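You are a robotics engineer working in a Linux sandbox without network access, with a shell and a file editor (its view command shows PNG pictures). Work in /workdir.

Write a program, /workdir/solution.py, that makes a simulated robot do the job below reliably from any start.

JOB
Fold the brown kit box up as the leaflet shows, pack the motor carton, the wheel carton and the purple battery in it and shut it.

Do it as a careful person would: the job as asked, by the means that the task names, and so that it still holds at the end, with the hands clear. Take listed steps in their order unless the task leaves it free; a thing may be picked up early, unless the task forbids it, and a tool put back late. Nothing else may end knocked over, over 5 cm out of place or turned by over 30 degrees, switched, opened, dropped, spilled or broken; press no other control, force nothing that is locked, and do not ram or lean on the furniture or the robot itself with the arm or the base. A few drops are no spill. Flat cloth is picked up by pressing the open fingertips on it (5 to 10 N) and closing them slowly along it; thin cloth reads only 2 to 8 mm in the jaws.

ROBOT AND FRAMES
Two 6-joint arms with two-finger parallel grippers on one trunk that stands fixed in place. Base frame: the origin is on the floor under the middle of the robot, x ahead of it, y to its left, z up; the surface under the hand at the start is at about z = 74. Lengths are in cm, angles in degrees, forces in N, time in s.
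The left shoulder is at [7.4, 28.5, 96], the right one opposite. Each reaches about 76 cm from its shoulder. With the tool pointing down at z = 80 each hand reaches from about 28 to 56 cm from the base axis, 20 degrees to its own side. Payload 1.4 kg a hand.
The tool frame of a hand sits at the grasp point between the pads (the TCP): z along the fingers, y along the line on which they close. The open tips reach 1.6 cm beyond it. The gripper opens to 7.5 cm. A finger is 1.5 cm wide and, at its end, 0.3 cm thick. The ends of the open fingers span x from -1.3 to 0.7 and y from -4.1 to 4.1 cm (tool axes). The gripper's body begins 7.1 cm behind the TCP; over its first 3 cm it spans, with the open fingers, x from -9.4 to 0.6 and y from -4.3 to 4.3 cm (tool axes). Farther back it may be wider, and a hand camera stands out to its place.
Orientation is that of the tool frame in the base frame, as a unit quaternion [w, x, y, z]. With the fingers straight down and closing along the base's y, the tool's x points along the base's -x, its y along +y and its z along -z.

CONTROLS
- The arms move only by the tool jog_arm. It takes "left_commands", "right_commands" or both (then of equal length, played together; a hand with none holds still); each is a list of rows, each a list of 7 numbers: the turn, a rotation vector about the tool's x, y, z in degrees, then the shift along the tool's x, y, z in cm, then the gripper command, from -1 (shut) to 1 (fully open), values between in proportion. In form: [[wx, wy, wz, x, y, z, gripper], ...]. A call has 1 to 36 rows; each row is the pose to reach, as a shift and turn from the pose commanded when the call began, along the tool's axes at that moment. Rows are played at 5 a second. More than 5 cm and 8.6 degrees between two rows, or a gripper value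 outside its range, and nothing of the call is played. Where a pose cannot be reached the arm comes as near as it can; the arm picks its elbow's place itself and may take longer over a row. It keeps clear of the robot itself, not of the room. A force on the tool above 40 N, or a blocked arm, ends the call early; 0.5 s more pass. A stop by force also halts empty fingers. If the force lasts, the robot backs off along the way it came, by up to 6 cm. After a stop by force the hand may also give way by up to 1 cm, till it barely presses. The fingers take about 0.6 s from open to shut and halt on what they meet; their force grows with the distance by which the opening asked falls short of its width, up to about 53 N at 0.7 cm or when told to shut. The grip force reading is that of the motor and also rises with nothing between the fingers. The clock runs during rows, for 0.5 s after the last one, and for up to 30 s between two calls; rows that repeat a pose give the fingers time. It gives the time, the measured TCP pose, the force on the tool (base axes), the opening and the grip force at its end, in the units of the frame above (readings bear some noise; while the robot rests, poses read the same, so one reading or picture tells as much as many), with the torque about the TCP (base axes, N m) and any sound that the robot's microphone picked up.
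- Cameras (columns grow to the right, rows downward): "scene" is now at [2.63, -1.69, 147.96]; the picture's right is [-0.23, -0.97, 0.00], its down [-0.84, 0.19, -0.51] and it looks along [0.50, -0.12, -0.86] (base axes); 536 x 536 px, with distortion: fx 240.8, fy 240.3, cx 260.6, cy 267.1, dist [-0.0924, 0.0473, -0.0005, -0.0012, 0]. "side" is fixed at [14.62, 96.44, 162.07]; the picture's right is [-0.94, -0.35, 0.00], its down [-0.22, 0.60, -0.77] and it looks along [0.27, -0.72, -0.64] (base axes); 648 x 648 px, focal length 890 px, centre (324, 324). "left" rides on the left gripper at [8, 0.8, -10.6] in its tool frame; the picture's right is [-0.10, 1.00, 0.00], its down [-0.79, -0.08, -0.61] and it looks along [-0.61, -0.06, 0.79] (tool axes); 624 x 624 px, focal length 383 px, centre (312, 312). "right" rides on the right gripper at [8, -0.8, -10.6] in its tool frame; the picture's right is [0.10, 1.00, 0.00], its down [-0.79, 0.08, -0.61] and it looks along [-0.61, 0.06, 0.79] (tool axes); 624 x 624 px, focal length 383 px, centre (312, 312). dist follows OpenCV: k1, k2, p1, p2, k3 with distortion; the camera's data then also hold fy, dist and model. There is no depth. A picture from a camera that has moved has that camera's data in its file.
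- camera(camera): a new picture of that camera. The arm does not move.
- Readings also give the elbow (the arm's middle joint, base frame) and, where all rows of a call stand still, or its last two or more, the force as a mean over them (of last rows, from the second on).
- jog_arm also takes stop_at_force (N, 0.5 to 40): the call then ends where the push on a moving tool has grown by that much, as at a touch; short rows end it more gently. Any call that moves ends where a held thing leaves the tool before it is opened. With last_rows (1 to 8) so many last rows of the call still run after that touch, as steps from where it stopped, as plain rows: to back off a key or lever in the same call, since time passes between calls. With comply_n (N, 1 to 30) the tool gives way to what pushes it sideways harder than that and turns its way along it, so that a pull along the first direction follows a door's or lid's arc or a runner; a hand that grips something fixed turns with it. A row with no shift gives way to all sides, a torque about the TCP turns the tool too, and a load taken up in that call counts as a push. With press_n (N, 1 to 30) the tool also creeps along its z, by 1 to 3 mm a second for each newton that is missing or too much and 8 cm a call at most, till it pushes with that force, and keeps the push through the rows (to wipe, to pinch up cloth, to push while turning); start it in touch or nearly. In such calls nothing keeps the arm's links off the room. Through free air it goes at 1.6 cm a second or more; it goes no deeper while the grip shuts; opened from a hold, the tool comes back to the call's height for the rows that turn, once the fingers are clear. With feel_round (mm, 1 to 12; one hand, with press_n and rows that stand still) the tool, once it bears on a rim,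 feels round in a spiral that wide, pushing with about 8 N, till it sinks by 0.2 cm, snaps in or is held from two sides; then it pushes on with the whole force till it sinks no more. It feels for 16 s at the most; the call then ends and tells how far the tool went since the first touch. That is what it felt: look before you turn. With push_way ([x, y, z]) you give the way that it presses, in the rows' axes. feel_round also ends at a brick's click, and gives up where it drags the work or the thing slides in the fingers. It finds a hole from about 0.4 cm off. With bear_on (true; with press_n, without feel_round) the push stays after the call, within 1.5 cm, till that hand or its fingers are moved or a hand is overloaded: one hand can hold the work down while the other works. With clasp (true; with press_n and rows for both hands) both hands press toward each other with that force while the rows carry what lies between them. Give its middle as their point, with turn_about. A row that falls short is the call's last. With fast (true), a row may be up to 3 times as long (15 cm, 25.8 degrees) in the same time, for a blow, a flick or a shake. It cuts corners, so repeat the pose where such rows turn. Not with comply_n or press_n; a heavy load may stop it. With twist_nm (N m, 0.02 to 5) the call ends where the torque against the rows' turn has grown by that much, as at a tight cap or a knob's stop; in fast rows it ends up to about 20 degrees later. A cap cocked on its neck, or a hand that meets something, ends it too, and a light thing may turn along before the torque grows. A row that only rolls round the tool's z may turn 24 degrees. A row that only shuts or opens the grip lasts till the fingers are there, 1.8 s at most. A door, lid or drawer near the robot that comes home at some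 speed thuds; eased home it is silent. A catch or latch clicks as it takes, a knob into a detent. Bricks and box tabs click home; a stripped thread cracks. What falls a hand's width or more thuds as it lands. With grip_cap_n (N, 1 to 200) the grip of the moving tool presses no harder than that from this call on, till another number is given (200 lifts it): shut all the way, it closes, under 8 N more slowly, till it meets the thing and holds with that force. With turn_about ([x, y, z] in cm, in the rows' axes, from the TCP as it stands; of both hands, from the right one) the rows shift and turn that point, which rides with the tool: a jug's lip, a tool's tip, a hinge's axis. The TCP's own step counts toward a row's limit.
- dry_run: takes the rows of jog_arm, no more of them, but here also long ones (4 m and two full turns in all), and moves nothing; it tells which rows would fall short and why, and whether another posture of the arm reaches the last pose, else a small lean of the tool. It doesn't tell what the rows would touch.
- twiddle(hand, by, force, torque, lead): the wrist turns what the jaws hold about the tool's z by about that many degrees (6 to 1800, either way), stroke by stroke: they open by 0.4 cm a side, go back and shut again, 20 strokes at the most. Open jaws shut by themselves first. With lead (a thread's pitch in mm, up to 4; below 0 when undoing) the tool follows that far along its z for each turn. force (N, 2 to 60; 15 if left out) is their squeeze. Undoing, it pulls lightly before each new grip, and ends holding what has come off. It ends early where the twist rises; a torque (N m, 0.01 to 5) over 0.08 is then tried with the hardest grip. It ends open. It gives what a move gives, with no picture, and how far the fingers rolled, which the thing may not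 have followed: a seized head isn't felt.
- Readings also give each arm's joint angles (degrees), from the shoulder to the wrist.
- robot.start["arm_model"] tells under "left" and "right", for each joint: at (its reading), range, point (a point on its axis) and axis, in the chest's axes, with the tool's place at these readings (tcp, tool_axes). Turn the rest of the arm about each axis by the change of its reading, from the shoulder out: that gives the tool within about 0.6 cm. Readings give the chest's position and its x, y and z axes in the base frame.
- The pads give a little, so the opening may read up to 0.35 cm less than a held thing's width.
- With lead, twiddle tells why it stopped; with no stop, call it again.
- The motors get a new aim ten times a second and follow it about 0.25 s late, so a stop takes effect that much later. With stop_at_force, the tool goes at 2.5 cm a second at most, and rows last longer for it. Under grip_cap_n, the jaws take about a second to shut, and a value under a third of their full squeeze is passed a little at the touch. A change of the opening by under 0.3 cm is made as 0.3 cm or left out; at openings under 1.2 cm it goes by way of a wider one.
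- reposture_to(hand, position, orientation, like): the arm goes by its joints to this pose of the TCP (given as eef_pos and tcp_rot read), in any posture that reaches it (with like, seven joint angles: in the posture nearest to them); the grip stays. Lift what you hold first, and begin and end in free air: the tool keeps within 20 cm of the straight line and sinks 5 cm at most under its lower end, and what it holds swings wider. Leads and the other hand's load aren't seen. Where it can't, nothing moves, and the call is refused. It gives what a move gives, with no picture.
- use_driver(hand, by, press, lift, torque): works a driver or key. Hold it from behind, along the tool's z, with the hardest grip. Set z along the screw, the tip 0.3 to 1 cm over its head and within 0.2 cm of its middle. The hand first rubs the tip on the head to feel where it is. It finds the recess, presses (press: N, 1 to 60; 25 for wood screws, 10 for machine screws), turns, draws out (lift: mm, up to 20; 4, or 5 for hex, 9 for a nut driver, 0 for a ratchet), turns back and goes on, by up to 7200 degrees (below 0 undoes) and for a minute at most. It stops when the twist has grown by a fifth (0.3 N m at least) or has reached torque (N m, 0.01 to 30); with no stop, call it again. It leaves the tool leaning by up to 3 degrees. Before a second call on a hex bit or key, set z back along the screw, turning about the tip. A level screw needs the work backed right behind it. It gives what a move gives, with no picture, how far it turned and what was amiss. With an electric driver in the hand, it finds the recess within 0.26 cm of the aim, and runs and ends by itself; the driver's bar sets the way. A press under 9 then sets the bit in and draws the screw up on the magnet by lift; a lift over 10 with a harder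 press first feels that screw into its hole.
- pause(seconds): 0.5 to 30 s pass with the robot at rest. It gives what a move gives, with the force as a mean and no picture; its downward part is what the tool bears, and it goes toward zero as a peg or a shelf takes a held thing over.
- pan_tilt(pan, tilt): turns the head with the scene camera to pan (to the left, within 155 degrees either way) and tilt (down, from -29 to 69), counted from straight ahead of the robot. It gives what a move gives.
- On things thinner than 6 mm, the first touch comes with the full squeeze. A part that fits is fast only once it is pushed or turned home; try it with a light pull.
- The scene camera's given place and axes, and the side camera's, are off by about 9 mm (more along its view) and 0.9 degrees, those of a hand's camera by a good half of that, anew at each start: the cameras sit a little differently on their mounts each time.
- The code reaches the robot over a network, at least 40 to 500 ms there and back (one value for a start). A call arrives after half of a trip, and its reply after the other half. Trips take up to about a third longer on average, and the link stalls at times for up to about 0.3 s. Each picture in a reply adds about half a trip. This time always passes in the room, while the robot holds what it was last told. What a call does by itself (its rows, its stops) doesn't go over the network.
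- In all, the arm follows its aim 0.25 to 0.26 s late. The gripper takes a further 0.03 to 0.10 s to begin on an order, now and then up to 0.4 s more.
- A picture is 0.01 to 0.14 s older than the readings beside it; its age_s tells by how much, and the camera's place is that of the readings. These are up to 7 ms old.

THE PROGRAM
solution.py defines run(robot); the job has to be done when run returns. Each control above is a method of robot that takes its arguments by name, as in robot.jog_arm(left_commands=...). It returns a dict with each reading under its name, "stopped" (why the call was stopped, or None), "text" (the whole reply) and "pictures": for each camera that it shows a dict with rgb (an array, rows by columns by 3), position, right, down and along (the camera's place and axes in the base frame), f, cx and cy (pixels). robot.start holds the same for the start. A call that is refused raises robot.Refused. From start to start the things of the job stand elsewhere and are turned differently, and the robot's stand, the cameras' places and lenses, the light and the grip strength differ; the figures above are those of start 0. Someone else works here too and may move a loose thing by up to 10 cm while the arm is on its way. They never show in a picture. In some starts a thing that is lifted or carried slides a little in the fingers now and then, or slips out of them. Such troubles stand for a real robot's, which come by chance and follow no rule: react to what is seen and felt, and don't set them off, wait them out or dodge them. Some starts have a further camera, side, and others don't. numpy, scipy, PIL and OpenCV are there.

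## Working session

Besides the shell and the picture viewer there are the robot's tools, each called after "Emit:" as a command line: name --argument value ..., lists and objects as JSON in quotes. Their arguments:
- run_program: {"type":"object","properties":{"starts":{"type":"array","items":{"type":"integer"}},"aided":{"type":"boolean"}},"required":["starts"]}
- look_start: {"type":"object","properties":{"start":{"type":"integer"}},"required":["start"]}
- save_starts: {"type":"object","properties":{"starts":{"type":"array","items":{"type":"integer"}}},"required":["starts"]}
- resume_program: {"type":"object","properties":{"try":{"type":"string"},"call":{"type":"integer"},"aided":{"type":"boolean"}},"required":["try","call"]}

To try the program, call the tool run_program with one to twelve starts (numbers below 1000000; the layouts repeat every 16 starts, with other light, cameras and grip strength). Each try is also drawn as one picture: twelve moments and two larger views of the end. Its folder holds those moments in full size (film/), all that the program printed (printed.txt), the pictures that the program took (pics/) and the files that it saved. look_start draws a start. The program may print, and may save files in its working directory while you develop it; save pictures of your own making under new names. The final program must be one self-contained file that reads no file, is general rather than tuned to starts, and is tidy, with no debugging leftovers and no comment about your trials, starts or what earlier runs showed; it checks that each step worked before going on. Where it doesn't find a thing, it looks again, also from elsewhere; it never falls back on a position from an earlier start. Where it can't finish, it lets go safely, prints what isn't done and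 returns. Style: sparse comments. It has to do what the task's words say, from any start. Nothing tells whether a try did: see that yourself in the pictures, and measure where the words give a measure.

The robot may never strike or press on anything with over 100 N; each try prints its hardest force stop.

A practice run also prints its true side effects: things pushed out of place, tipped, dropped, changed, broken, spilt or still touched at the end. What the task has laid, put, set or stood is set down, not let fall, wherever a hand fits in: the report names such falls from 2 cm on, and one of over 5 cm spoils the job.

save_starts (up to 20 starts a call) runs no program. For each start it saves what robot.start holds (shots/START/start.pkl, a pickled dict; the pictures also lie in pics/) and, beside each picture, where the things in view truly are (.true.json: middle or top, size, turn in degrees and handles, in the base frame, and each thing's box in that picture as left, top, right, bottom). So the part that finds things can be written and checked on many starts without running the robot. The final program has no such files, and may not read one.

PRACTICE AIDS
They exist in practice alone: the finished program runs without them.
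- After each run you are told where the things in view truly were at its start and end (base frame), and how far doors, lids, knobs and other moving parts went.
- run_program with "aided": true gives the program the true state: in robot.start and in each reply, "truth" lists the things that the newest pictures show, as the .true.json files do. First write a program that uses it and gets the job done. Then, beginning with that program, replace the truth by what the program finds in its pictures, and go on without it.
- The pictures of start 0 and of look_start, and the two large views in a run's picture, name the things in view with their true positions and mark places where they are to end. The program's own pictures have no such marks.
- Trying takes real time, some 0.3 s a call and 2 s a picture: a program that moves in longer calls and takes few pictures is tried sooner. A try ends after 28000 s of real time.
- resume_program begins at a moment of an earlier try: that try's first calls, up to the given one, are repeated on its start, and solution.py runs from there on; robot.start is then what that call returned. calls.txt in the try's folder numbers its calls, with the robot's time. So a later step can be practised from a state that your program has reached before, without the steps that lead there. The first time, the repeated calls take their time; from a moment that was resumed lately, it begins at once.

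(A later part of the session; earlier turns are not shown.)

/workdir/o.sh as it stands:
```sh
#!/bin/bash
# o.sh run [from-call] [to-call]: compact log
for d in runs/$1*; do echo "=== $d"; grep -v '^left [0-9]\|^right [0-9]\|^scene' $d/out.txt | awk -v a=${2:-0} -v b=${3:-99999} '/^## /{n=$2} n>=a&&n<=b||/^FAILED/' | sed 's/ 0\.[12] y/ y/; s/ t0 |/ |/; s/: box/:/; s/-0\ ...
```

```bash
cd /workdir && ./o.sh 128_start8 190 | grep -v 'landed\|again\|taken' | cut -c1-170
```

```text
=== runs/128_start8
## 203 fold front ear right
[209 482s] pinched: -0.3 0.1 y-0 | BW 3 LS 89 LFE 90 LBE -16 RS 82 RFE -17 RBE -3 | l 9.2,5.3,2.5 e -0.2,-0.2,0 F 0,0,-2 g 0.2/58
[212 491s] ear: -0.1 0.1 y-1 | BW 3 LS 89 LFE 90 RS 82 RFE 172 RBE -3 | r 8.8,-4.3,3.0 e 1.1,0.1,0.7 F 1,2,-3 g 0/36
[223 505s] look q 1.39 at [36.9 14.9  0.1] moved [-0.3  0.3  0. ] WT -12(TRUE 1) IW 9(TRUE 0) LS 89 LFE 90 LBE -15 RS 89 RFE 91
## 223 start front
[229 520s] pinched: -0.3 -0.1 y-0 | BW 3 LS 89 LFE 90 LBE -16 RS 90 RFE 92 RBE -3 | l 8.9,5.4,2.6 e -0.2,-0.1,0.1 F 0,0,-2 g 0.2/49
[232 528s] tilted: -0.3 -1.9 5.4 y-0 t37 | FW 37 BW 3 LS 89 LFE 90 RS 90 RFE 91 RBE -3 | l 9.0,0.9,10.7 e -0.2,-0.1,0 F -0,0,1 g 0.2/48 | r 1.7,-12.1,0.4 e -0.3,-0.1,0.1 
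[235 536s] down: -0.5 -0.2 y-0 | FW 16 BW 3 LS 89 LFE 90 RS 89 RFE 91 RBE -3 | l 8.7,5.6,2.6 e -0.4,0.1,0.2 F 0,-1,-4 g 0.2/48 | r 1.9,-17.1,8.3 e -0.1,-0.1,0 F 0,0,-0 g 
[244 544s] look q 1.40 at [36.7 14.8  0.6] moved [-0.2 -0.1  0.5] FW 17 WT -11(TRUE 1) IW 9(TRUE 0) LS 89 LFE 90 LBE -15 RS 89 RFE 90
## 244 roll front
   !! 249 stopped in row 5 (right hand): the held thing left the tool
[250 569s] low: -0.3 -0.1 y-1 | FW 90 WT 98 IW 58 BW 3 LS 90 LFE 90 LBE -16 RS 90 RFE 90 RBE -3 | r 0.7,-7.2,0.7 e 0.7,0.2,0.2 F -1,-0,-5 g 2.8/2
[251 571s] shut: -0.3 -0.1 y-1 | FW 90 WT 70 IW 110 BW 3 LS 88 LFE 90 LBE -15 RS 88 RFE 90 RBE -3 | r 0.7,-8.1,0.8 e 0.7,0.2,0.3 F -1,-0,-1 g 0.9/36
[252 574s] seat: -0.3 -0.1 y-1 | FW 90 WT 70 IW 110 BW 3 LS 88 LFE 90 LBE -15 RS 88 RFE 90 RBE -3 | r 0.8,-8.1,0.9 e 0.8,0.2,0.4 F -1,0,-15 g 0.9/36
[254 579s] shut: -0.2 -0.2 y-1 | FW 90 WT 69 IW 111 BW 3 LS 88 LFE 90 LBE -15 RS 88 RFE 90 RBE -3 | r 0.3,-8.4,3.0 e 0.3,-0.1,-0.2 F -1,0,-0 g 0.9/41
[255 582s] seat: -0.2 -0.2 y-1 | FW 90 WT 69 IW 111 BW 3 LS 88 LFE 90 LBE -15 RS 88 RFE 90 RBE -3 | r 0.4,-8.2,2.9 e 0.4,0.1,2.4 F 0,1,-21 g 0.9/40
[257 587s] shut: -0.1 -0.3 y-1 | FW 90 WT 70 IW 110 BW 3 LS 88 LFE 90 LBE -15 RS 88 RFE 90 RBE -3 | r 0.4,-8.4,3.0 e 0.4,-0.1,-0.2 F -0,1,-1 g 0.8/54
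   !! 258 heard: click, click
[258 590s] seat: -0.1 -0.4 y-1 | FW 90 WT 87 IW 94 BW 3 LS 89 LFE 90 LBE -15 RS 89 RFE 90 RBE -3 | r 0.4,-8.4,0.3 e 0.4,-0.1,-0.2 F -1,-0,-14 g 1.0/6
[270 608s] look q 1.62 at [37.  14.5  0.4] moved [ 0.3 -0.3 -0.1] LBE -18
## 270 fold back ears
[279 645s] ear: -0.3 0.1 y0 | LBE 169 RBE -3 | l -8.3,4.7,1.6 e -1.2,0.2,-0.3 F -1,-0,0 g 0/41
[283 657s] ear: 0 -0.3 y0 | LBE 70 RBE 172 | l 8.2,4.4,2.5 e 0.8,0,0.4 F 1,-0,-1 g 0/40
[293 673s] look q 1.55 at [35.9  9.7 -0.1] moved [ 0.4 -0.3 -0.1] LBE 69 RBE 92
## 293 fold back ears
[301 706s] ear: -0.4 0.1 y0 | LBE 168 RBE 92 | l -8.2,4.7,1.5 e -1.1,0.3,-0.3 F -1,-1,-1 g 0/42
[311 721s] look q 1.53 at [35.9  9.8  0.2] moved [0.  0.1 0.3] LBE 74 RBE 92
## 311 fold back ears
[319 754s] ear: -0.5 0.1 y-0 | LBE 168 RBE 92 | l -8.2,4.7,1.6 e -1.1,0.3,-0.3 F -0,-1,-1 g 0/45
[329 770s] look q 1.51 at [35.9  9.9  0.3] moved [-0.   0.1  0.1] LBE 78 RBE 91
## 329 raise back
[336 796s] pinched: -0.5 0 -0.1 y-0 t30 |  | l -0.1,30.8,-0.6 e -0.1,-0.3,-0.1 F -1,1,0 g 0.2/58 | r 0.7,-8.3,1.2 e -0.3,0,0 F -0,0,-0 g 0.8/58
[337 801s] up: -0.8 1.1 1.3 y2 t7 | BW 26 LID 85 FLAP -13 | l -0.2,6.0,20.2 e -0.2,2.6,-1.1 F -3,-5,7 g 0.2/58 | r 0.6,-7.2,1.3 e -0.4,1.1,0.1 F 1,-1,-2 g 0.9/59
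[348 822s] look q 1.60 at [36.1 10.   0.4] moved [0.2 0.2 0.1] BW 13 LID 32 LBE 85 RBE 91
## 348 fold wing left
wing place left [38.  6.  0.  4. 98.  0.]
[356 845s] pinched 10: -0.5 0.2 y1 t4 | BW 17 LID 32 LBE 85 LLW 43 | l -10.4,20.6,11.2 e -0.2,-0.3,-0.1 F -1,1,2 g 0.2/58
[358 861s] wing: -0.2 0.3 0.3 y-1 t5 | BW 16 LID 33 LBE 85 LLW 112 | l -8.0,20.7,11.6 e -0.1,0.1,-0.1 F 0,-0,1 g 0.2/58 | r 1.1,-8.0,1.2 e 0.1,0.3,0 F -1,-1,-8 g 0.8/58
[370 882s] look q 1.57 at [38.1  6.   0.2] moved [0.1 0.  0.2] BW 14 LID 31 LBE 86 LLW 65 RBE 90
## 370 fold wing right
wing place right [ 38.   6.   9.   0. 110.  86.]
[378 907s] pinched 10: -0.5 0.2 y0 | BW 13 LID 33 | l 11.4,22.4,10.3 e 0.5,0.3,0 F -0,-1,-0 g 0.2/58
[380 925s] wing: -0.5 0.2 y0 | BW 7 LID 39 RBE 92 RLW 110 | l 7.4,20.6,11.6 e -0.5,-0.1,0 F 1,-0,-2 g 0.2/58 | r 1.1,-8.2,1.2 e 0.1,0.1,0 F 0,-0,-10 g 0.8/58
[391 945s] look q 1.58 at [38.1  6.1  9. ] moved [ 0.   0.1 -0. ] BW 11 LID 34 LBE 85 LLW 64 RBE 91 RLW 52
## 391 press wing left
[398 967s] pinned: 0.1 -0.2 y0 | LLW 66 | l -3.6,22.5,0.1 e 0,0,-0.2 F -0,-0,-13 g 7.5/0
[399 974s] pressed: 0 -0.2 y0 | LLW 171 | l -4.0,22.3,0.2 e -0.4,-0.2,-0.1 F 0,0,-11 g 1.8/0
[409 990s] look q 1.54 at [35.9  9.8  0.2] moved [ 0.4 -0.2  0.2] LBE 86 LLW 95 RBE 91 RLW 51
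## 409 press wing right
[415 1011s] pinned: -0.3 0.2 y-0 | RLW 62 | l 3.6,22.4,0.1 e 0,-0.1,-0.2 F -0,-0,-13 g 7.5/0
[416 1018s] pressed: -0.3 0.2 y-0 | RLW 171 | l 3.8,22.6,0.2 e 0.2,0.1,-0.1 F -0,-0,-10 g 1.8/0
[426 1034s] look q 1.56 at [36.  10.1  0.2] moved [ 0.1  0.3 -0. ] LBE 86 LLW 94 RBE 90 RLW 94
## 426 raise back
[433 1059s] pinched: -0.5 0.1 -0.1 y-0 t25 | LID 5 LLW 95 RLW 95 | l 0,30.8,1.4 e 0,-0.1,-0.2 F -1,1,0 g 0.2/58 | r 0.8,-8.3,1.2 e -0.2,0,0 F 0,0,-1 g 0.8/58
[434 1064s] up: -0.2 0.4 0.4 y-0 t2 | BW 70 LID 42 FLAP -13 LLW 95 RLW 95 | l 0.3,4.0,21.3 e 0.3,0.6,0 F -2,-2,4 g 0.2/58 | r 1.0,-7.9,1.2 e 0,0.4,0 F 0,-0,-4 g 0.8/58
[445 1084s] look q 1.63 at [36.1 10.4  0.1] moved [ 0.1  0.4 -0.1] BW 27 LID 17 LBE 89 LLW 94 RBE 92 RLW 95
## 445 fold flap
[451 1109s] pinched: -0.4 0.2 y-0 | BW 27 LID 18 LLW 95 RLW 95 | l -0.2,25.5,14.5 e -0.2,-0.2,0 F -0,0,0 g 0.2/58 | r 1.0,-8.3,1.1 e 0,0,-0.1 F -0,-0,-3 g 0.8/58
[453 1132s] flap: -0.3 0.2 y-1 | BW 18 LID 26 FLAP 119 LLW 95 RLW 95 | l -0.1,24.3,13.1 e -0.1,0.1,-0.2 F -1,-0,-0 g 0.2/58 | r 1.0,-8.3,1.1 e 0,0,-0.1 F -0,-0,-2 g 0.8/5
[464 1151s] look q 1.64 at [36.1 10.9  0.2] moved [0.  0.5 0.1] BW 25 LID 13 FLAP 76(TRUE 70) LBE 90 LLW 95 RBE 92 RLW 94
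## 464 move box [35.  7.  0.]
[477 1179s] look q 1.62 at [35.1  8.3  0.1] moved [0.1 1.3 0.1] BW 24 LID 12 FLAP 75 LBE 90 LLW 95 RBE 92 RLW 94
## 477 pack motor carton
     sight motor carton 0.96 [ 49.8 -14.1] 131  err [0.5 0.1] 0 z [74.4, 77.4] t 0
[481 1197s] gripped 3.2: -0.4 -0.1 y-0 | BW 23 LID 14 FLAP 70 LBE 88 LLW 95 RLW 95 | r 14.6,-22.5,1.3 e -0.1,0,-0.2 F 0,0,0 g 3.2/27
[484 1209s] set: -0.4 -0.1 y-0 | BW 23 FLAP 70 LBE 88 RBE 91 | r 3.4,0.4,1.3 e -0.4,-0.4,-0.2 F 1,1,-4 g 3.2/28
[492 1218s] look q 1.61 at [35.1  8.4  0.1] moved [0. 0. 0.] BW 25 LID 11 FLAP 76 LBE 90 LLW 95 RBE 92 RLW 94
     sight motor carton 0.98 [39.2  8.6] 91  err [ 0.7 -0.2] 1 z [74.3, 77.3] t 0
## 492 pack wheel carton
     sight wheel carton 0.97 [ 43.8 -18.9] 41  err [0.3 0. ] 0 z [74.4, 76.8] t 0
[496 1233s] gripped 4.4: -0.4 -0.2 y-0 | BW 23 LID 14 FLAP 70 LBE 88 LLW 95 RLW 95 | r 8.4,-27.3,1.3 e -0.2,0,-0.1 F -0,-0,1 g 4.3/26
[499 1243s] set: -0.4 -0.2 y-0 | BW 23 FLAP 70 LBE 88 RBE 91 | r -3.9,2.9,1.3 e -0.5,-0.3,-0.1 F 1,1,-4 g 4.3/27
[507 1252s] look q 1.62 at [35.1  8.4  0.2] moved [0. 0. 0.] BW 25 LID 11 FLAP 75 LBE 91 LLW 95 RBE 92 RLW 95
     sight motor carton 0.99 [39.1  8.7] 91  err [ 0.6 -0.1] 1 z [74.3, 77.3] t 0
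     sight wheel carton 0.97 [31.5 11.6] 1  err [0.4 0.3] 0 z [74.3, 76.7] t 0
## 507 pack purple battery
     sight purple battery 0.74 [ 37.9 -23.7] 124  err [ 0.3 -0. ] -2 z [74.4, 76.1] t 0
     sight purple battery 0.62 [ 38.1 -23.7] 128  err [ 0.6 -0. ] 2 z [74.4, 76.1] t 0
[513 1274s] gripped 2.6: -0.5 -0.2 y-0 | BW 23 LID 14 FLAP 70 LBE 88 LLW 95 RLW 95 | r 2.6,-32.0,1.3 e -0.3,0,-0.2 F 0,-0,1 g 2.5/28
[516 1286s] set: -0.5 -0.2 y-0 | BW 23 FLAP 70 LBE 88 LLW 95 | r -4.0,-3.4,1.2 e -0.6,-0.6,-0.2 F 1,1,-3 g 2.5/27
[524 1295s] look q 1.61 at [35.1  8.4  0.2] moved [-0.  0. -0.] BW 25 LID 11 FLAP 76 LBE 91 LLW 95 RBE 92 RLW 94
     sight motor carton 0.98 [39.1  8.4] 91  err [ 0.6 -0.3] 1 z [74.3, 77.3] t 0
     sight wheel carton 0.97 [31.6 11.6] -2  err [0.4 0.3] -3 z [74.3, 76.7] t 0
     sight purple battery 0.65 [31.5  5.6] 86  err [0.3 0.2] -5 z [74.3, 76.0] t 0
## 524 shut lid
[530 1323s] down: 2.6 -1.5 y-13 | BW 65 LID 61 FLAP 70 LBE 111 LLW 94 RLW 94 | l 4.5,4.8,11.3 e 4.5,1.5,2.5 F 3,-13,-15 g 0/36 | r 1.8,-10.3,3.5 e 0.8,-1.4,-0.7 F -1,4,-1
shut lid: the lid jammed
[541 1341s] look q 1.54 at [37.2  8.4 -7.8] moved [ 2.  -0.  -7.9] BW 29 LID 16 FLAP 75 LBE 98 LLW 96 RBE 92 RLW 94
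     sight motor carton 0.98 [40.9  8.2] 82  err [ 0.4 -0. ] 0 z [74.3, 77.3] t 0
     sight wheel carton 0.97 [33.9 11.8] -7  err [0.3 0. ] 1 z [74.3, 76.7] t 0
     sight purple battery 0.66 [33.1  6.4] 84  err [0.3 0.5] 1 z [74.3, 76.0] t 0
## 541 move box [35.  7.  0.]
[554 1370s] look q 1.61 at [35.1  7.5 -0.1] moved [ 0.1  0.5 -0.1] BW 28 LID 15 FLAP 76(TRUE 70) LBE 99 LLW 94 RBE 92 RLW 93
     sight motor carton 0.98 [39.   7.7] 91  err [ 0.6 -0.2] 2 z [74.3, 77.3] t 0
     sight wheel carton 0.97 [31.5 10.2] 90  err [ 0.5 -0.2] 0 z [74.3, 76.7] t 0
     sight purple battery 0.67 [31.3  4.9] 91  err [0.2 0.4] 0 z [74.3, 76.0] t 0
## 554 shut lid
[560 1398s] down: 2.7 -1.5 y-13 | BW 64 LID 61 FLAP 70 LBE 115 LLW 92 RLW 92 | l 4.6,4.8,11.3 e 4.6,1.5,2.5 F 1,-12,-12 g 0/36 | r 2.1,-10.3,3.8 e 1.1,-1.4,-0.4 F -1,5,-2
shut lid: the lid jammed
[571 1416s] look q 1.58 at [37.   7.5 -7.9] moved [ 2.   0.  -7.8] BW 30 LID 16 FLAP 76(TRUE 70) LBE 98 LLW 94 RBE 91 RLW 93
     sight motor carton 0.98 [40.7  7.2] 83  err [ 0.3 -0.2] 2 z [74.3, 77.3] t 0
     sight wheel carton 0.97 [33.7 10.9] -7  err [ 0.2 -0. ] 1 z [74.3, 76.7] t 0
     sight purple battery 0.66 [33.   5.4] 78  err [0.4 0.3] -5 z [74.3, 76.0] t 0
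## 571 move box [35.  7.  0.]
[584 1445s] look q 1.63 at [35.3  7.6 -0.9] moved [ 0.3  0.6 -0.9] BW 28 LID 15 FLAP 76(TRUE 70) LBE 99 LLW 92 RBE 93 RLW 92
     sight motor carton 0.98 [39.2  7.7] 89  err [ 0.5 -0.2] 1 z [74.3, 77.3] t 0
     sight wheel carton 0.97 [31.9 10.3] 0  err [ 0.5 -0.3] 0 z [74.3, 76.7] t 0
     sight purple battery 0.68 [31.4  4.9] 93  err [0.3 0.3] 3 z [74.3, 76.0] t 0
## 584 shut lid
[590 1473s] down: 2.5 -1.5 y-13 | BW 64 LID 62 FLAP 70 LBE 113 LLW 91 RLW 90 | l 4.6,5.0,11.2 e 4.6,1.6,2.4 F 1,-12,-12 g 0/40 | r 1.9,-10.2,3.8 e 0.9,-1.3,-0.4 F -1,5,-1
shut lid: the lid jammed
[601 1491s] look q 1.57 at [37.2  7.4 -9. ] moved [ 1.9 -0.1 -8.1] BW 28 LID 19 FLAP 75 LBE 98 LLW 93 RBE 92 RLW 92
     sight motor carton 0.98 [41.   7.1] 81  err [ 0.4 -0.1] 1 z [74.3, 77.3] t 0
     sight wheel carton 0.97 [34. 11.] -7  err [0.3 0.1] 2 z [74.3, 76.7] t 0
     sight purple battery 0.65 [33.2  5.4] 79  err [0.5 0.4] -3 z [74.3, 76.0] t 0
## 601 move box [35.  7.  0.]
[614 1520s] look q 1.60 at [35.5  7.4 -0.7] moved [ 0.5  0.4 -0.7] BW 28 LID 16 FLAP 76(TRUE 70) LBE 99 LLW 91 RBE 92 RLW 89
     sight motor carton 0.99 [39.5  7.5] 89  err [ 0.6 -0.1] 1 z [74.3, 77.3] t 0
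     sight wheel carton 0.98 [32.  10.2] 90  err [ 0.4 -0.2] 0 z [74.3, 76.7] t 0
     sight purple battery 0.70 [31.8  4.7] 86  err [0.4 0.3] -4 z [74.3, 76.0] t 0
## 614 press wing right
[620 1542s] pinned: -0.4 0.2 y-0 | IW 100 FLAP 70 RLW 90 | l 3.3,22.4,0.1 e -0.3,-0.1,-0.2 F 0,0,-14 g 7.5/0
[621 1549s] pressed: -0.4 0.2 y-0 | IW 100 FLAP 70 RLW 172 | l 3.4,22.4,0.1 e -0.2,-0.1,-0.2 F 1,0,-13 g 1.8/0
[631 1565s] look q 1.58 at [35.5  7.5 -0.8] moved [-0.   0.1 -0.1] LID 6 FLAP 74 LBE 97 LLW 91 RBE 91 RLW 98
     sight motor carton 0.98 [39.5  7.6] 88  err [ 0.6 -0.3] 0 z [74.3, 77.3] t 0
     sight wheel carton 0.97 [32.1 10.4] 3  err [ 0.6 -0.2] 3 z [74.3, 76.7] t 0
     sight purple battery 0.67 [31.9  5.9] 92  err [0.4 1.3] 2 z [74.3, 76.0] t 0
## 631 raise back
[637 1590s] pinched: -0.4 0.2 y-0 | WT 80 IW 100 LID 6 FLAP 73 LLW 91 RLW 100 | l 0.1,29.9,3.4 e 0.1,0,0 F -2,0,3 g 0.2/58 | r 1.1,-8.4,1.3 e 0.1,-0.1,0.1 F -0,0,-3 g 0.8
[638 1598s] up: -0.4 0.2 0.4 y-0 t1 | IW 100 BW 75 LID 37 FLAP -14 LLW 91 RLW 100 | l 0.2,3.7,21.1 e 0.2,0.3,-0.2 F -2,-1,5 g 0.2/58 | r 1.1,-8.3,1.2 e 0.1,0,0 F -0,-0,-3
[649 1617s] look q 1.61 at [35.6  7.9 -0.7] moved [0.1 0.4 0.1] BW 29 LID 17 FLAP 7 LBE 98 LLW 90 RBE 92 RLW 99
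## 649 fold flap
[655 1641s] pinched: -0.4 0.1 y-0 | WT 80 IW 101 BW 29 LID 18 FLAP 6 LLW 91 RLW 100 | l 0,24.9,15.0 e 0,-0.2,-0.1 F -1,1,2 g 0.2/58 | r 1.0,-8.4,1.2 e 0,-0.1,0 F -0,0,-3 
[657 1664s] flap: -0.3 0.1 y-1 | WT 80 IW 101 BW 18 LID 26 FLAP 118 LLW 91 RLW 100 | l 0.1,24.2,13.3 e 0.1,-0.1,0 F 2,1,0 g 0.2/58 | r 1.1,-8.4,1.2 e 0.1,-0.1,0 F -0,-0,-
[668 1683s] look q 1.63 at [35.6  8.3 -0.6] moved [0.1 0.4 0.2] BW 24 LID 17 FLAP 74 LBE 99 LLW 91 RBE 92 RLW 100
     sight motor carton 0.98 [39.6  8.4] 90  err [ 0.7 -0.3] 1 z [74.3, 77.3] t 0
     sight wheel carton 0.97 [32.1 11.1] 1  err [ 0.5 -0.2] 1 z [74.3, 76.7] t 0
     sight purple battery 0.64 [32.   6.6] 90  err [0.5 1.4] 0 z [74.3, 76.0] t 0
## 668 shut lid
[674 1712s] down: 2.9 -1.3 y-13 | WT 80 IW 100 BW 67 LID 60 FLAP 70 LBE 113 LLW 88 RLW 100 | l 4.7,4.8,11.3 e 4.7,1.4,2.4 F 1,-11,-11 g 0/41 | r 2.5,-10.1,3.9 e 1.5,-1.2,
shut lid: the lid jammed
[685 1730s] look q 1.57 at [37.6  8.4 -8.4] moved [ 2.   0.1 -7.8] BW 31 LID 14 FLAP 75 LBE 98 LLW 90 RBE 92 RLW 98
     sight motor carton 0.97 [41.4  8.1] 80  err [ 0.4 -0.1] 0 z [74.3, 77.3] t 0
     sight wheel carton 0.97 [34.4 11.9] -5  err [ 0.4 -0. ] 3 z [74.3, 76.7] t 0
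     sight purple battery 0.68 [33.6  6.3] 79  err [0.4 0.5] -4 z [74.3, 76.0] t 0
## 685 move box [35.  7.  0.]
[698 1759s] look q 1.62 at [35.2  7.6 -0.6] moved [ 0.2  0.6 -0.6] BW 30 LID 14 FLAP 75 LBE 99 LLW 88 RBE 92 RLW 100
     sight motor carton 0.98 [39.1  7.6] 90  err [ 0.5 -0.1] 1 z [74.3, 77.3] t 0
     sight wheel carton 0.97 [31.7 10.4] 0  err [ 0.4 -0.1] 0 z [74.3, 76.7] t 0
     sight purple battery 0.68 [31.5  4.8] 86  err [0.4 0.4] -4 z [74.3, 76.0] t 0
## 698 press wing left
[704 1781s] pinned: -0.5 0.2 y-0 | IW 100 FLAP 69 LLW 87 | l -3.6,22.5,0.1 e 0,0,-0.2 F -0,0,-14 g 7.5/0
[705 1788s] pressed: -0.5 0.2 y-0 | IW 100 FLAP 69 LLW 172 RLW 100 | l -3.7,22.4,0.2 e -0.1,-0.1,-0.1 F 0,-0,-11 g 1.8/0
[715 1804s] look q 1.56 at [35.2  7.8 -0.4] moved [-0.   0.2  0.3] FLAP 68 LBE 97 LLW 100 RBE 91 RLW 98
     sight motor carton 0.98 [39.2  8. ] 89  err [ 0.6 -0.2] 1 z [74.3, 77.3] t 0
     sight wheel carton 0.97 [31.7 10.7] 90  err [ 0.4 -0.1] 0 z [74.3, 76.7] t 0
     sight purple battery 0.66 [31.2  5.3] 93  err [0.1 0.6] 3 z [74.3, 76.0] t 0
## 715 raise back
[721 1829s] pinched: -0.3 0.1 y-1 | WT 80 IW 100 LID 5 FLAP 67 LLW 100 RLW 100 | l -0.3,29.9,3.0 e -0.3,-0.1,-0.2 F -0,0,1 g 0.2/58 | r 1.1,-8.4,1.2 e 0.1,-0.1,0 F -0,0,-
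[722 1837s] up: -0.3 0.2 0.4 y-1 t2 | IW 100 BW 74 LID 37 FLAP -14 LLW 100 RLW 100 | l 0,3.7,21.0 e 0,0.3,-0.3 F -2,-1,5 g 0.2/58 | r 1.1,-8.3,1.2 e 0.1,0,0 F -0,-0,-2 g 
[733 1856s] look q 1.59 at [35.3  8.1 -0.6] moved [ 0.1  0.3 -0.2] BW 28 LID 17 FLAP 7 LBE 97 LLW 100 RBE 91 RLW 100
## 733 fold flap
[739 1880s] pinched: -0.5 0.2 y-0 | WT 80 IW 100 BW 28 LID 18 FLAP 7 LLW 100 RLW 100 | l -0.1,25.3,14.9 e -0.1,0.1,-0.1 F 2,-1,-2 g 0.2/58 | r 1.1,-8.3,1.1 e 0.1,0,-0.1 F
[741 1903s] flap: -0.2 0.2 y-1 | WT 80 IW 100 BW 20 LID 23 FLAP 119 LLW 100 RLW 100 | l 0.2,24.2,13.3 e 0.2,-0.1,0.1 F -2,-0,-1 g 0.2/59 | r 1.1,-8.3,1.1 e 0.1,0,-0.1 F -
[752 1921s] look q 1.60 at [35.4  8.6 -0.6] moved [0.1 0.4 0. ] BW 24 LID 17 FLAP 76 LBE 97 LLW 101 RBE 91 RLW 99
     sight motor carton 0.98 [39.4  8.6] 89  err [ 0.6 -0.2] 1 z [74.3, 77.3] t 0
     sight wheel carton 0.98 [31.9 11.5] 92  err [ 0.4 -0.2] 1 z [74.3, 76.7] t 0
     sight purple battery 0.64 [31.7  5.8] 85  err [0.4 0.4] -5 z [74.3, 76.0] t 0
## 752 shut lid
[758 1950s] down: 2.7 -1.3 y-12 | WT 80 BW 69 LID 61 FLAP 71 LBE 119 LLW 108 RLW 108 | l 3.3,3.1,12.5 e 3.3,-0.2,3.7 F 7,-15,-20 g 0/44 | r 2.2,-10.2,3.7 e 1.2,-1.3,-0.5 
shut lid: the lid jammed
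[769 1968s] look q 1.54 at [37.3  8.8 -9. ] moved [ 1.9  0.2 -8.4] BW 32 LID 14 FLAP 76(TRUE 70) LBE 97 LLW 103 RBE 91 RLW 98
     sight motor carton 0.98 [41.2  8.2] 81  err [ 0.4 -0. ] 2 z [74.3, 77.3] t 0
     sight wheel carton 0.97 [34.2 11.9] -5  err [ 0.2 -0.2] 2 z [74.3, 76.7] t 0
     sight purple battery 0.64 [33.3  6.4] 77  err [0.5 0.5] -4 z [74.3, 76.0] t 0
## 769 move box [35.  7.  0.]
[782 1995s] look q 1.51 at [35.2  7.8 -0.1] moved [ 0.2  0.8 -0.1] BW 31 LID 13 FLAP 76 LBE 98 LLW 103 RBE 91 RLW 99
     sight motor carton 0.98 [39.2  7.5] 89  err [ 0.6 -0.2] 1 z [74.3, 77.3] t 0
     sight wheel carton 0.98 [31.7 10.3] 2  err [ 0.4 -0.2] 0 z [74.3, 76.7] t 0
     sight purple battery 0.64 [31.7  5.6] 88  err [0.6 1.4] -2 z [74.3, 76.0] t 0
FAILED could not shut lid ['exp:2091', 'proceed:1900']
[782 1995s] at failure: -0.4 -0.3 y0 | WT 80 IW 100 BW 28 LID 17 FLAP 70 LBE 96 LLW 100 RLW 100 | l -7.3,18.3,24.7 e -0.1,0.1,-0.1 F -0,-1,3 g 7.5/0 | r -7.1,-15.9,20.0 e
```

```bash
cd /workdir && ls runs/128_start8 runs/128_start8/pics | head -30; ls runs/128_start8/pics | awk -F_ '$1>=262 && $1<=350' | grep png | tr '\n' ' '; cat dev/lib.py; cat dev/mont.py
```

```text
runs/128_start8:
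calls.txt
cps.pkl
film
film.png
log.pkl
out.txt
pics
printed.txt
solution.py

runs/128_start8/pics:
000_left.json
000_left.png
000_right.json
000_right.png
000_scene.json
000_scene.png
000_side.json
000_side.png
003_scene.json
003_scene.png
005_left.json
005_left.png
008_left.json
008_left.png
010_left.json
010_left.png
013_left.json
013_left.png
271_left.png 272_right.png 273_scene.png 275_left.png 276_right.png 299_left.png 300_right.png 301_scene.png 303_left.png 304_right.png 323_left.png 324_right.png 325_scene.png 327_left.png 328_right.png 342_left.png 343_right.png 344_scene.png 346_left.png 347_right.png import sys; sys.path.insert(0,'/workdir/dev')
import sys,pickle,json,glob,os,time
for _f in ('kin','model','see','body','sight','look','item','job'): exec(open(f'/workdir/dev/{_f}.py').read())
note_item=note_look=lambda *a: None
np.set_printoptions(suppress=True,linewidth=200,precision=2)
def draw(view,pose,angles,scores=None,edges=None,k=1):
    im=cv2.resize(view.rgb[...,::-1],None,fx=k,fy=k,interpolation=cv2.INTER_CUBIC).copy()
    e=Edges(view,pose,angles,2); sc=e.score(np.zeros(len(e.ids)))
    for p,s in zip(e.uv,sc): cv2.circle(im,(int((p[0]+.5)*k*8-4),int((p[1]+.5)*k*8-4)),10,(0,255,0) if s>0.3 else (0,0,255) if s<-0.3 else (0,255,255),-1,cv2.LINE_AA,3)
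    return im
def grid(ims,cols,sz=None,out='/workdir/tmp/a.png'):
    ims=[cv2.resize(i,(sz,sz),interpolation=cv2.INTER_AREA) if sz else i for i in ims]
    while len(ims)%cols: ims.append(ims[0]*0)
    cv2.imwrite(out,np.vstack([np.hstack(ims[i:i+cols]) for i in range(0,len(ims),cols)]))
def start(n): return pickle.load(open(f'/workdir/shots/{n}/start.pkl','rb'))
def truth(n):
    return {t['name'].replace('brown kit box ',''):t for f in glob.glob(f'/workdir/shots/{n}/pics/*.true.json') for t in json.load(open(f))['things']}
def truebox(T): t=T['brown kit box']; return Box(*t['centre'][:2],t['yaw'])
def loadpic(f):
    d=json.load(open(f.replace('.png','.json'))); d['rgb']=cv2.imread(f)[...,::-1].copy(); return d
def fill(T):
    """True angles of all panels, with parents derived from their children."""
    t=T['brown kit box']; tilt=t['tilt'] if t['tilt']>1.5 else 0
    c,s=math.cos(math.radians(tilt)),math.sin(math.radians(tilt))
    b=Box(*(V(*t['centre'])+rot(Z,t['yaw'])@V(0,8.8*(1-c)+0.15*s,0))[:2],t['yaw'],tilt); A={}
    for n in NAMES[1:]:
        if n in T and 'now' in T[n]: A[n]=T[n]['now']
    for side,sg in (('left',-1),('right',1)):
        for e in (' front ear',' back ear'):
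            if side+' side' not in A and side+e in T:
                q=b.local(V(*T[side+e]['pivot'])); a=V(*T[side+e]['axis'])@b.R; a*=np.sign(a[0]*(q[0]-sg*9.15)+a[2]*(q[2]-0.15))
                A[side+' side']=math.degrees(math.atan2(a[2],sg*a[0]))
    return b,A
def looks(run):
    L,P,K=pickle.load(open(glob.glob(f'/workdir/runs/{run}*')[0]+'/log.pkl','rb')); out=[]
    for k in K:
        views=[]
        for i in k['pics']:
            v=View(P[i]['pic']); v.p,v.R=P[i]['pose']; v=cardish(v); v.free*=~np.array(P[i].get('blind',False)); v.cam=P[i]['cam']; views.append(v)
        box=Box(0,0,0); vars(box).update(k['box']); out.append(dict(k,views=views,box=box))
    return out
def case(f):
    k=pickle.load(open(f if '/' in f else glob.glob(f'/workdir/tmp/set/*{f}*')[0],'rb')); views=[]
    for p in k['pics']:
        v=View(p['pic']); v.p,v.R=p['pose']; v=cardish(v); v.cam=p['cam']; v.arm=None if v.cam=='scene' else v.cam
        v.blind=np.unpackbits(p['blind']).reshape(624,624)>0 if len(p['blind'])>1 else np.zeros(v.free.shape,bool)
        v.free*=~v.blind; views.append(v)
        v.stroke,v.tolerances,v.error=(4,(6,3),(0.15,0.3)) if v.arm else (2.5,(2,1),(0.3,0.3))
    k['views']=views
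    for key in ('pred','before'):
        b=Box(0,0,0); vars(b).update(k[key]); k[key]=b
    t=k['true']=k['pred'].moved(*k['place']); t.angles.update(k['angles'])
    return k
SHORT = {n: ''.join(w[0] for w in n.split()).upper() for n in NAMES}; SHORT.update({'lid': 'LID', 'lid flap': 'FLAP'})
import sys, glob, cv2, numpy as np, os
def mont(files, out, cols=3, sz=None, flip=False):
    ims=[]
    for f in files:
        im=cv2.imread(f)
        if flip and ('left' in f or 'right' in f): im=im[::-1,::-1].copy()
        s=sz or 624
        im=cv2.resize(im,(s,int(s*im.shape[0]/im.shape[1])),interpolation=cv2.INTER_AREA if im.shape[1]>=s else cv2.INTER_CUBIC)
        if im.shape[0]!=s:
            c=np.zeros((s,s,3),np.uint8); h=min(s,im.shape[0]); c[:h]=im[:h]; im=c
        cv2.putText(im,os.path.basename(f)[:-4],(5,18),0,0.55,(0,255,255),1)
        ims.append(im)
    while len(ims)%cols: ims.append(np.zeros_like(ims[0]))
    cv2.imwrite(out,np.vstack([np.hstack(ims[i:i+cols]) for i in range(0,len(ims),cols)]))
if __name__=='__main__':
    mont(sys.argv[4:], sys.argv[1], int(sys.argv[2]), int(sys.argv[3]))
```

```bash
cd /workdir && p=runs/128_start8/pics; python3 dev/mont.py tmp/a.png 2 700 $p/299_left.png $p/304_right.png $p/361_left.png $p/365_left.png 2>&1 || ls $p | awk -F_ '$1>=350 && $1<=400' | grep png | tr '\n' ' '
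```

```text
(no output)
```

View /workdir/tmp/a.png

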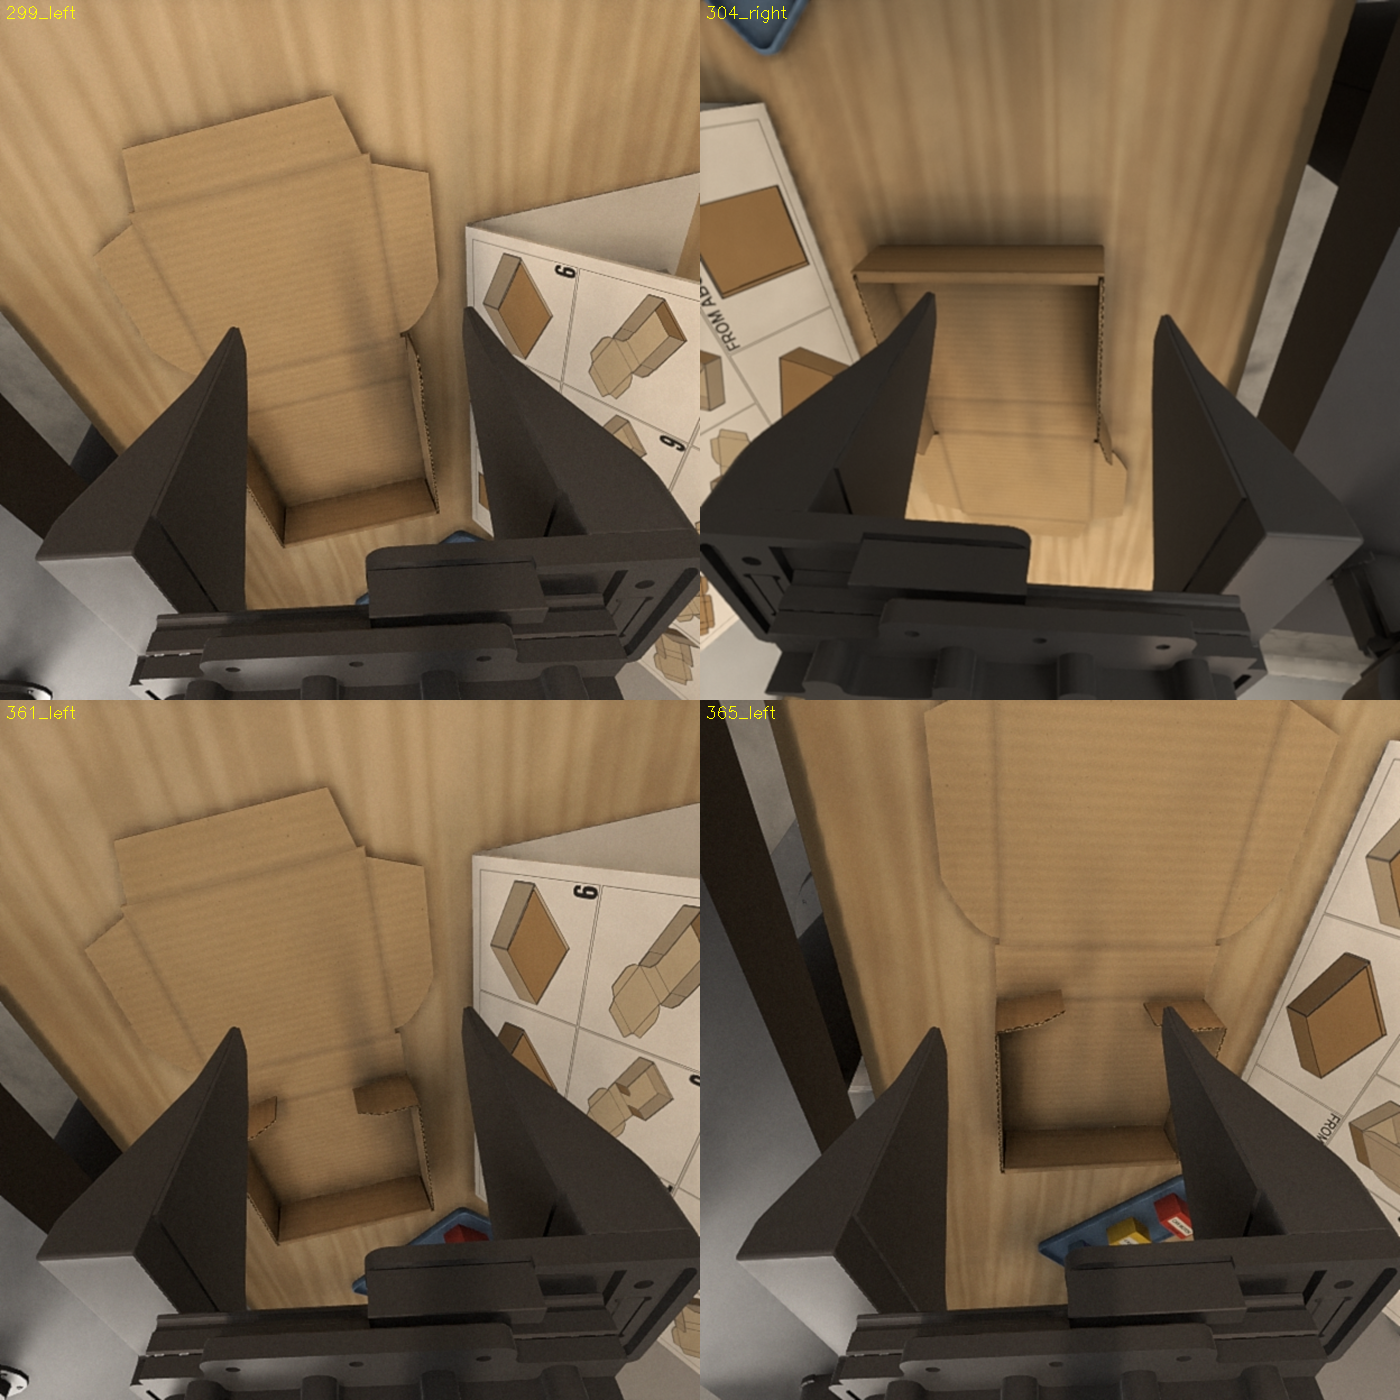

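```bash
cd /workdir && p=runs/128_start8/pics; ls $p | awk -F_ '$1>=366 && $1<=660' | grep png | tr '\n' ' '; sed -n '/^## 270/,/^## 348/p' runs/128_start8/out.txt | cut -c1-200; grep -n 'fold back\|LBE' runs/128_start8/out.txt | sed -n 1,24p | cut -c1-170
```

```text
366_right.png 381_left.png 382_right.png 383_scene.png 385_left.png 386_right.png 404_left.png 405_right.png 406_scene.png 408_left.png 409_right.png 426_left.png 427_right.png 428_scene.png 430_left.png 431_right.png 444_left.png 445_right.png 446_scene.png 448_left.png 449_right.png 461_left.png 462_right.png 463_scene.png 465_left.png 466_right.png 480_left.png 481_right.png 482_scene.png 484_left.png 485_right.png 500_left.png 501_right.png 502_scene.png 504_left.png 505_right.png 513_left.png 514_right.png 515_scene.png 517_left.png 518_right.png 520_right.png 528_left.png 529_right.png 530_scene.png 532_left.png 533_right.png 535_right.png 543_left.png 544_right.png 545_scene.png 547_left.png 548_right.png 550_right.png 552_right.png 560_left.png 561_right.png 562_scene.png 564_left.png 565_right.png 577_left.png 578_right.png 579_scene.png 581_left.png 582_right.png 590_left.png 591_right.png 592_scene.png 594_left.png 595_right.png 607_left.png 608_right.png 609_scene.png 611_left.png 612_right.png 620_left.png 621_right.png 622_scene.png 624_left.png 625_right.png 637_left.png 638_right.png 639_scene.png 641_left.png 642_right.png 650_left.png 651_right.png 652_scene.png 654_left.png 655_right.png ## 270 fold back ears
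[273 621s] taken: box -0.3 0.0 0.1 y-0 t0 | BW 3 LBE -15 RBE -3 | r 0.8,-8.3,1.0 e -0.2,-0.0,-0.2 F -0,-0,-2 g 0.8/58
[279 645s] ear: box -0.3 0.1 0.1 y0 t0 | LBE 169 RBE -3 | l -8.3,4.7,1.6 e -1.2,0.2,-0.3 F -1,-0,0 g 0.0/41
[283 657s] ear: box -0.0 -0.3 0.1 y0 t0 | LBE 70 RBE 172 | l 8.2,4.4,2.5 e 0.8,-0.0,0.4 F 1,-0,-1 g 0.0/40
[293 673s] look q 1.55 at [35.9  9.7 -0.1] moved [ 0.4 -0.3 -0.1] LBE 69 RBE 92
## 293 fold back ears
[296 686s] taken: box -0.4 0.1 0.1 y0 t0 | LBE 70 RBE 92 | r 0.8,-8.4,0.9 e -0.2,-0.1,-0.3 F -0,-0,-2 g 0.8/58
[301 706s] ear: box -0.4 0.1 0.1 y0 t0 | LBE 168 RBE 92 | l -8.2,4.7,1.5 e -1.1,0.3,-0.3 F -1,-1,-1 g 0.0/42
[311 721s] look q 1.53 at [35.9  9.8  0.2] moved [0.  0.1 0.3] LBE 74 RBE 92
## 311 fold back ears
[314 734s] taken: box -0.5 0.1 0.1 y-0 t0 | LBE 75 RBE 92 | r 0.9,-8.4,1.0 e -0.1,-0.1,-0.2 F -0,-0,-2 g 0.8/58
[319 754s] ear: box -0.5 0.1 0.1 y-0 t0 | LBE 168 RBE 92 | l -8.2,4.7,1.6 e -1.1,0.3,-0.3 F -0,-1,-1 g 0.0/45
[329 770s] look q 1.51 at [35.9  9.9  0.3] moved [-0.   0.1  0.1] LBE 78 RBE 91
## 329 raise back
[332 782s] taken: box -0.4 0.2 0.1 y-0 t0 | LBE 77 RBE 92 | r 0.9,-8.3,1.1 e -0.1,-0.0,-0.1 F -0,-0,-2 g 0.8/58
[336 796s] pinched: box -0.5 0.0 -0.1 y-0 t30 |  | l -0.1,30.8,-0.6 e -0.1,-0.3,-0.1 F -1,1,0 g 0.2/58 | r 0.7,-8.3,1.2 e -0.3,-0.0,-0.0 F -0,0,-0 g 0.8/58
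[337 801s] up: box -0.8 1.1 1.3 y2 t7 | BW 26 LID 85 FLAP -13 | l -0.2,6.0,20.2 e -0.2,2.6,-1.1 F -3,-5,7 g 0.2/58 | r 0.6,-7.2,1.3 e -0.4,1.1,0.1 F 1,-1,-2 g 0.9/59
[348 822s] look q 1.60 at [36.1 10.   0.4] moved [0.2 0.2 0.1] BW 13 LID 32 LBE 85 RBE 91
## 348 fold wing left
50:[156 360s] over 154: box 1.4 0.9 0.2 y-5 t1 | BW 5 LS 145 LFE -16 LBE -17 RS 86 RFE -17 RBE -3 | r -6.3,-1.2,1.3 e 0.9,0.8,0.1 F 1,-1,0 g 0.3/58
51:[157 391s] held: box 1.3 0.7 0.4 y-5 t1 | BW 4 LS 149 LFE -31 LBE -31 RS 86 RFE -17 RBE -3 | r -6.3,-1.4,1.3 e 0.9,0.6,0.1 F 0,-0,-2 g 0.2/58
52:[167 405s] look q 1.37 at [37.  11.4 -0.5] moved [ 0.4 -0.3 -0.6] WT -16(TRUE 1) IW 12(TRUE 0) LS 87 LFE -15 LBE -15 RS 85 RFE -17
54:[173 420s] pinched: box -0.4 0.1 0.1 y-0 t0 | BW 4 LS 88 LBE -16 RS 88 RFE -17 RBE -3 | l 9.0,2.3,2.5 e -0.3,-0.2,0.0 F 0,0,-2 g 0.2/58
55:[183 430s] look q 1.41 at [36.2 14.9 -0.1] moved [ 0.2 -0.1 -0.1] WT -15(TRUE 1) IW 11(TRUE 0) LS 88 LFE -16 LBE -15 RS 88 RFE -17
57:[189 444s] pinched: box -0.2 0.1 0.2 y0 t0 | BW 3 LS 82 LFE -15 LBE -16 RS 89 RBE -3 | l -9.8,5.5,2.4 e -0.3,0.0,-0.1 F 1,-1,-5 g 0.2/54
58:[192 453s] ear: box 0.0 0.4 0.1 y1 t0 | BW 3 LS 82 LFE 170 LBE -16 RS 89 RFE -17 | r -8.3,-4.5,2.1 e -0.7,-0.1,-0.1 F -1,0,-0 g 0.0/40
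59:[203 467s] look q 1.36 at [37.2 14.6  0. ] moved [ 1.  -0.3  0.1] WT -14(TRUE 1) IW 10(TRUE 0) LS 89 LFE 90 LBE -15 RS 88 RFE -17
61:[209 482s] pinched: box -0.3 0.1 0.2 y-0 t0 | BW 3 LS 89 LFE 90 LBE -16 RS 82 RFE -17 RBE -3 | l 9.2,5.3,2.5 e -0.2,-0.2,0.0 F 0,0,-2 g 0.2/58
63:[223 505s] look q 1.39 at [36.9 14.9  0.1] moved [-0.3  0.3  0. ] WT -12(TRUE 1) IW 9(TRUE 0) LS 89 LFE 90 LBE -15 RS 89 RFE 91
65:[229 520s] pinched: box -0.3 -0.1 0.1 y-0 t0 | BW 3 LS 89 LFE 90 LBE -16 RS 90 RFE 92 RBE -3 | l 8.9,5.4,2.6 e -0.2,-0.1,0.1 F 0,0,-2 g 0.2/49
68:[244 544s] look q 1.40 at [36.7 14.8  0.6] moved [-0.2 -0.1  0.5] FW 17 WT -11(TRUE 1) IW 9(TRUE 0) LS 89 LFE 90 LBE -15 RS 89 RFE 90
71:[250 569s] low: box -0.3 -0.1 0.1 y-1 t0 | FW 90 WT 98 IW 58 BW 3 LS 90 LFE 90 LBE -16 RS 90 RFE 90 RBE -3 | r 0.7,-7.2,0.7 e 0.7,0.2,0.2 F -1,-0,-5 g 2.8/2
72:[251 571s] shut: box -0.3 -0.1 0.1 y-1 t0 | FW 90 WT 70 IW 110 BW 3 LS 88 LFE 90 LBE -15 RS 88 RFE 90 RBE -3 | r 0.7,-8.1,0.8 e 0.7,0.2,0.3 F -1,-0,-1 g 0.9/36
73:[252 574s] seat: box -0.3 -0.1 0.1 y-1 t0 | FW 90 WT 70 IW 110 BW 3 LS 88 LFE 90 LBE -15 RS 88 RFE 90 RBE -3 | r 0.8,-8.1,0.9 e 0.8,0.2,0.4 F -1,0,-15 g 0.9/36
74:[254 579s] shut: box -0.2 -0.2 0.2 y-1 t0 | FW 90 WT 69 IW 111 BW 3 LS 88 LFE 90 LBE -15 RS 88 RFE 90 RBE -3 | r 0.3,-8.4,3.0 e 0.3,-0.1,-0.2 F -1,0,-0 g 0.9/41
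75:[255 582s] seat: box -0.2 -0.2 0.1 y-1 t0 | FW 90 WT 69 IW 111 BW 3 LS 88 LFE 90 LBE -15 RS 88 RFE 90 RBE -3 | r 0.4,-8.2,2.9 e 0.4,0.1,2.4 F 0,1,-21 g 0.9/40
76:[257 587s] shut: box -0.1 -0.3 0.2 y-1 t0 | FW 90 WT 70 IW 110 BW 3 LS 88 LFE 90 LBE -15 RS 88 RFE 90 RBE -3 | r 0.4,-8.4,3.0 e 0.4,-0.1,-0.2 F -0,1,-1 g 0.8/54
78:[258 590s] seat: box -0.1 -0.4 0.1 y-1 t0 | FW 90 WT 87 IW 94 BW 3 LS 89 LFE 90 LBE -15 RS 89 RFE 90 RBE -3 | r 0.4,-8.4,0.3 e 0.4,-0.1,-0.2 F -1,-0,-14 g 1.0/6
79:[270 608s] look q 1.62 at [37.  14.5  0.4] moved [ 0.3 -0.3 -0.1] LBE -18
80:## 270 fold back ears
81:[273 621s] taken: box -0.3 0.0 0.1 y-0 t0 | BW 3 LBE -15 RBE -3 | r 0.8,-8.3,1.0 e -0.2,-0.0,-0.2 F -0,-0,-2 g 0.8/58
82:[279 645s] ear: box -0.3 0.1 0.1 y0 t0 | LBE 169 RBE -3 | l -8.3,4.7,1.6 e -1.2,0.2,-0.3 F -1,-0,0 g 0.0/41
83:[283 657s] ear: box -0.0 -0.3 0.1 y0 t0 | LBE 70 RBE 172 | l 8.2,4.4,2.5 e 0.8,-0.0,0.4 F 1,-0,-1 g 0.0/40
```

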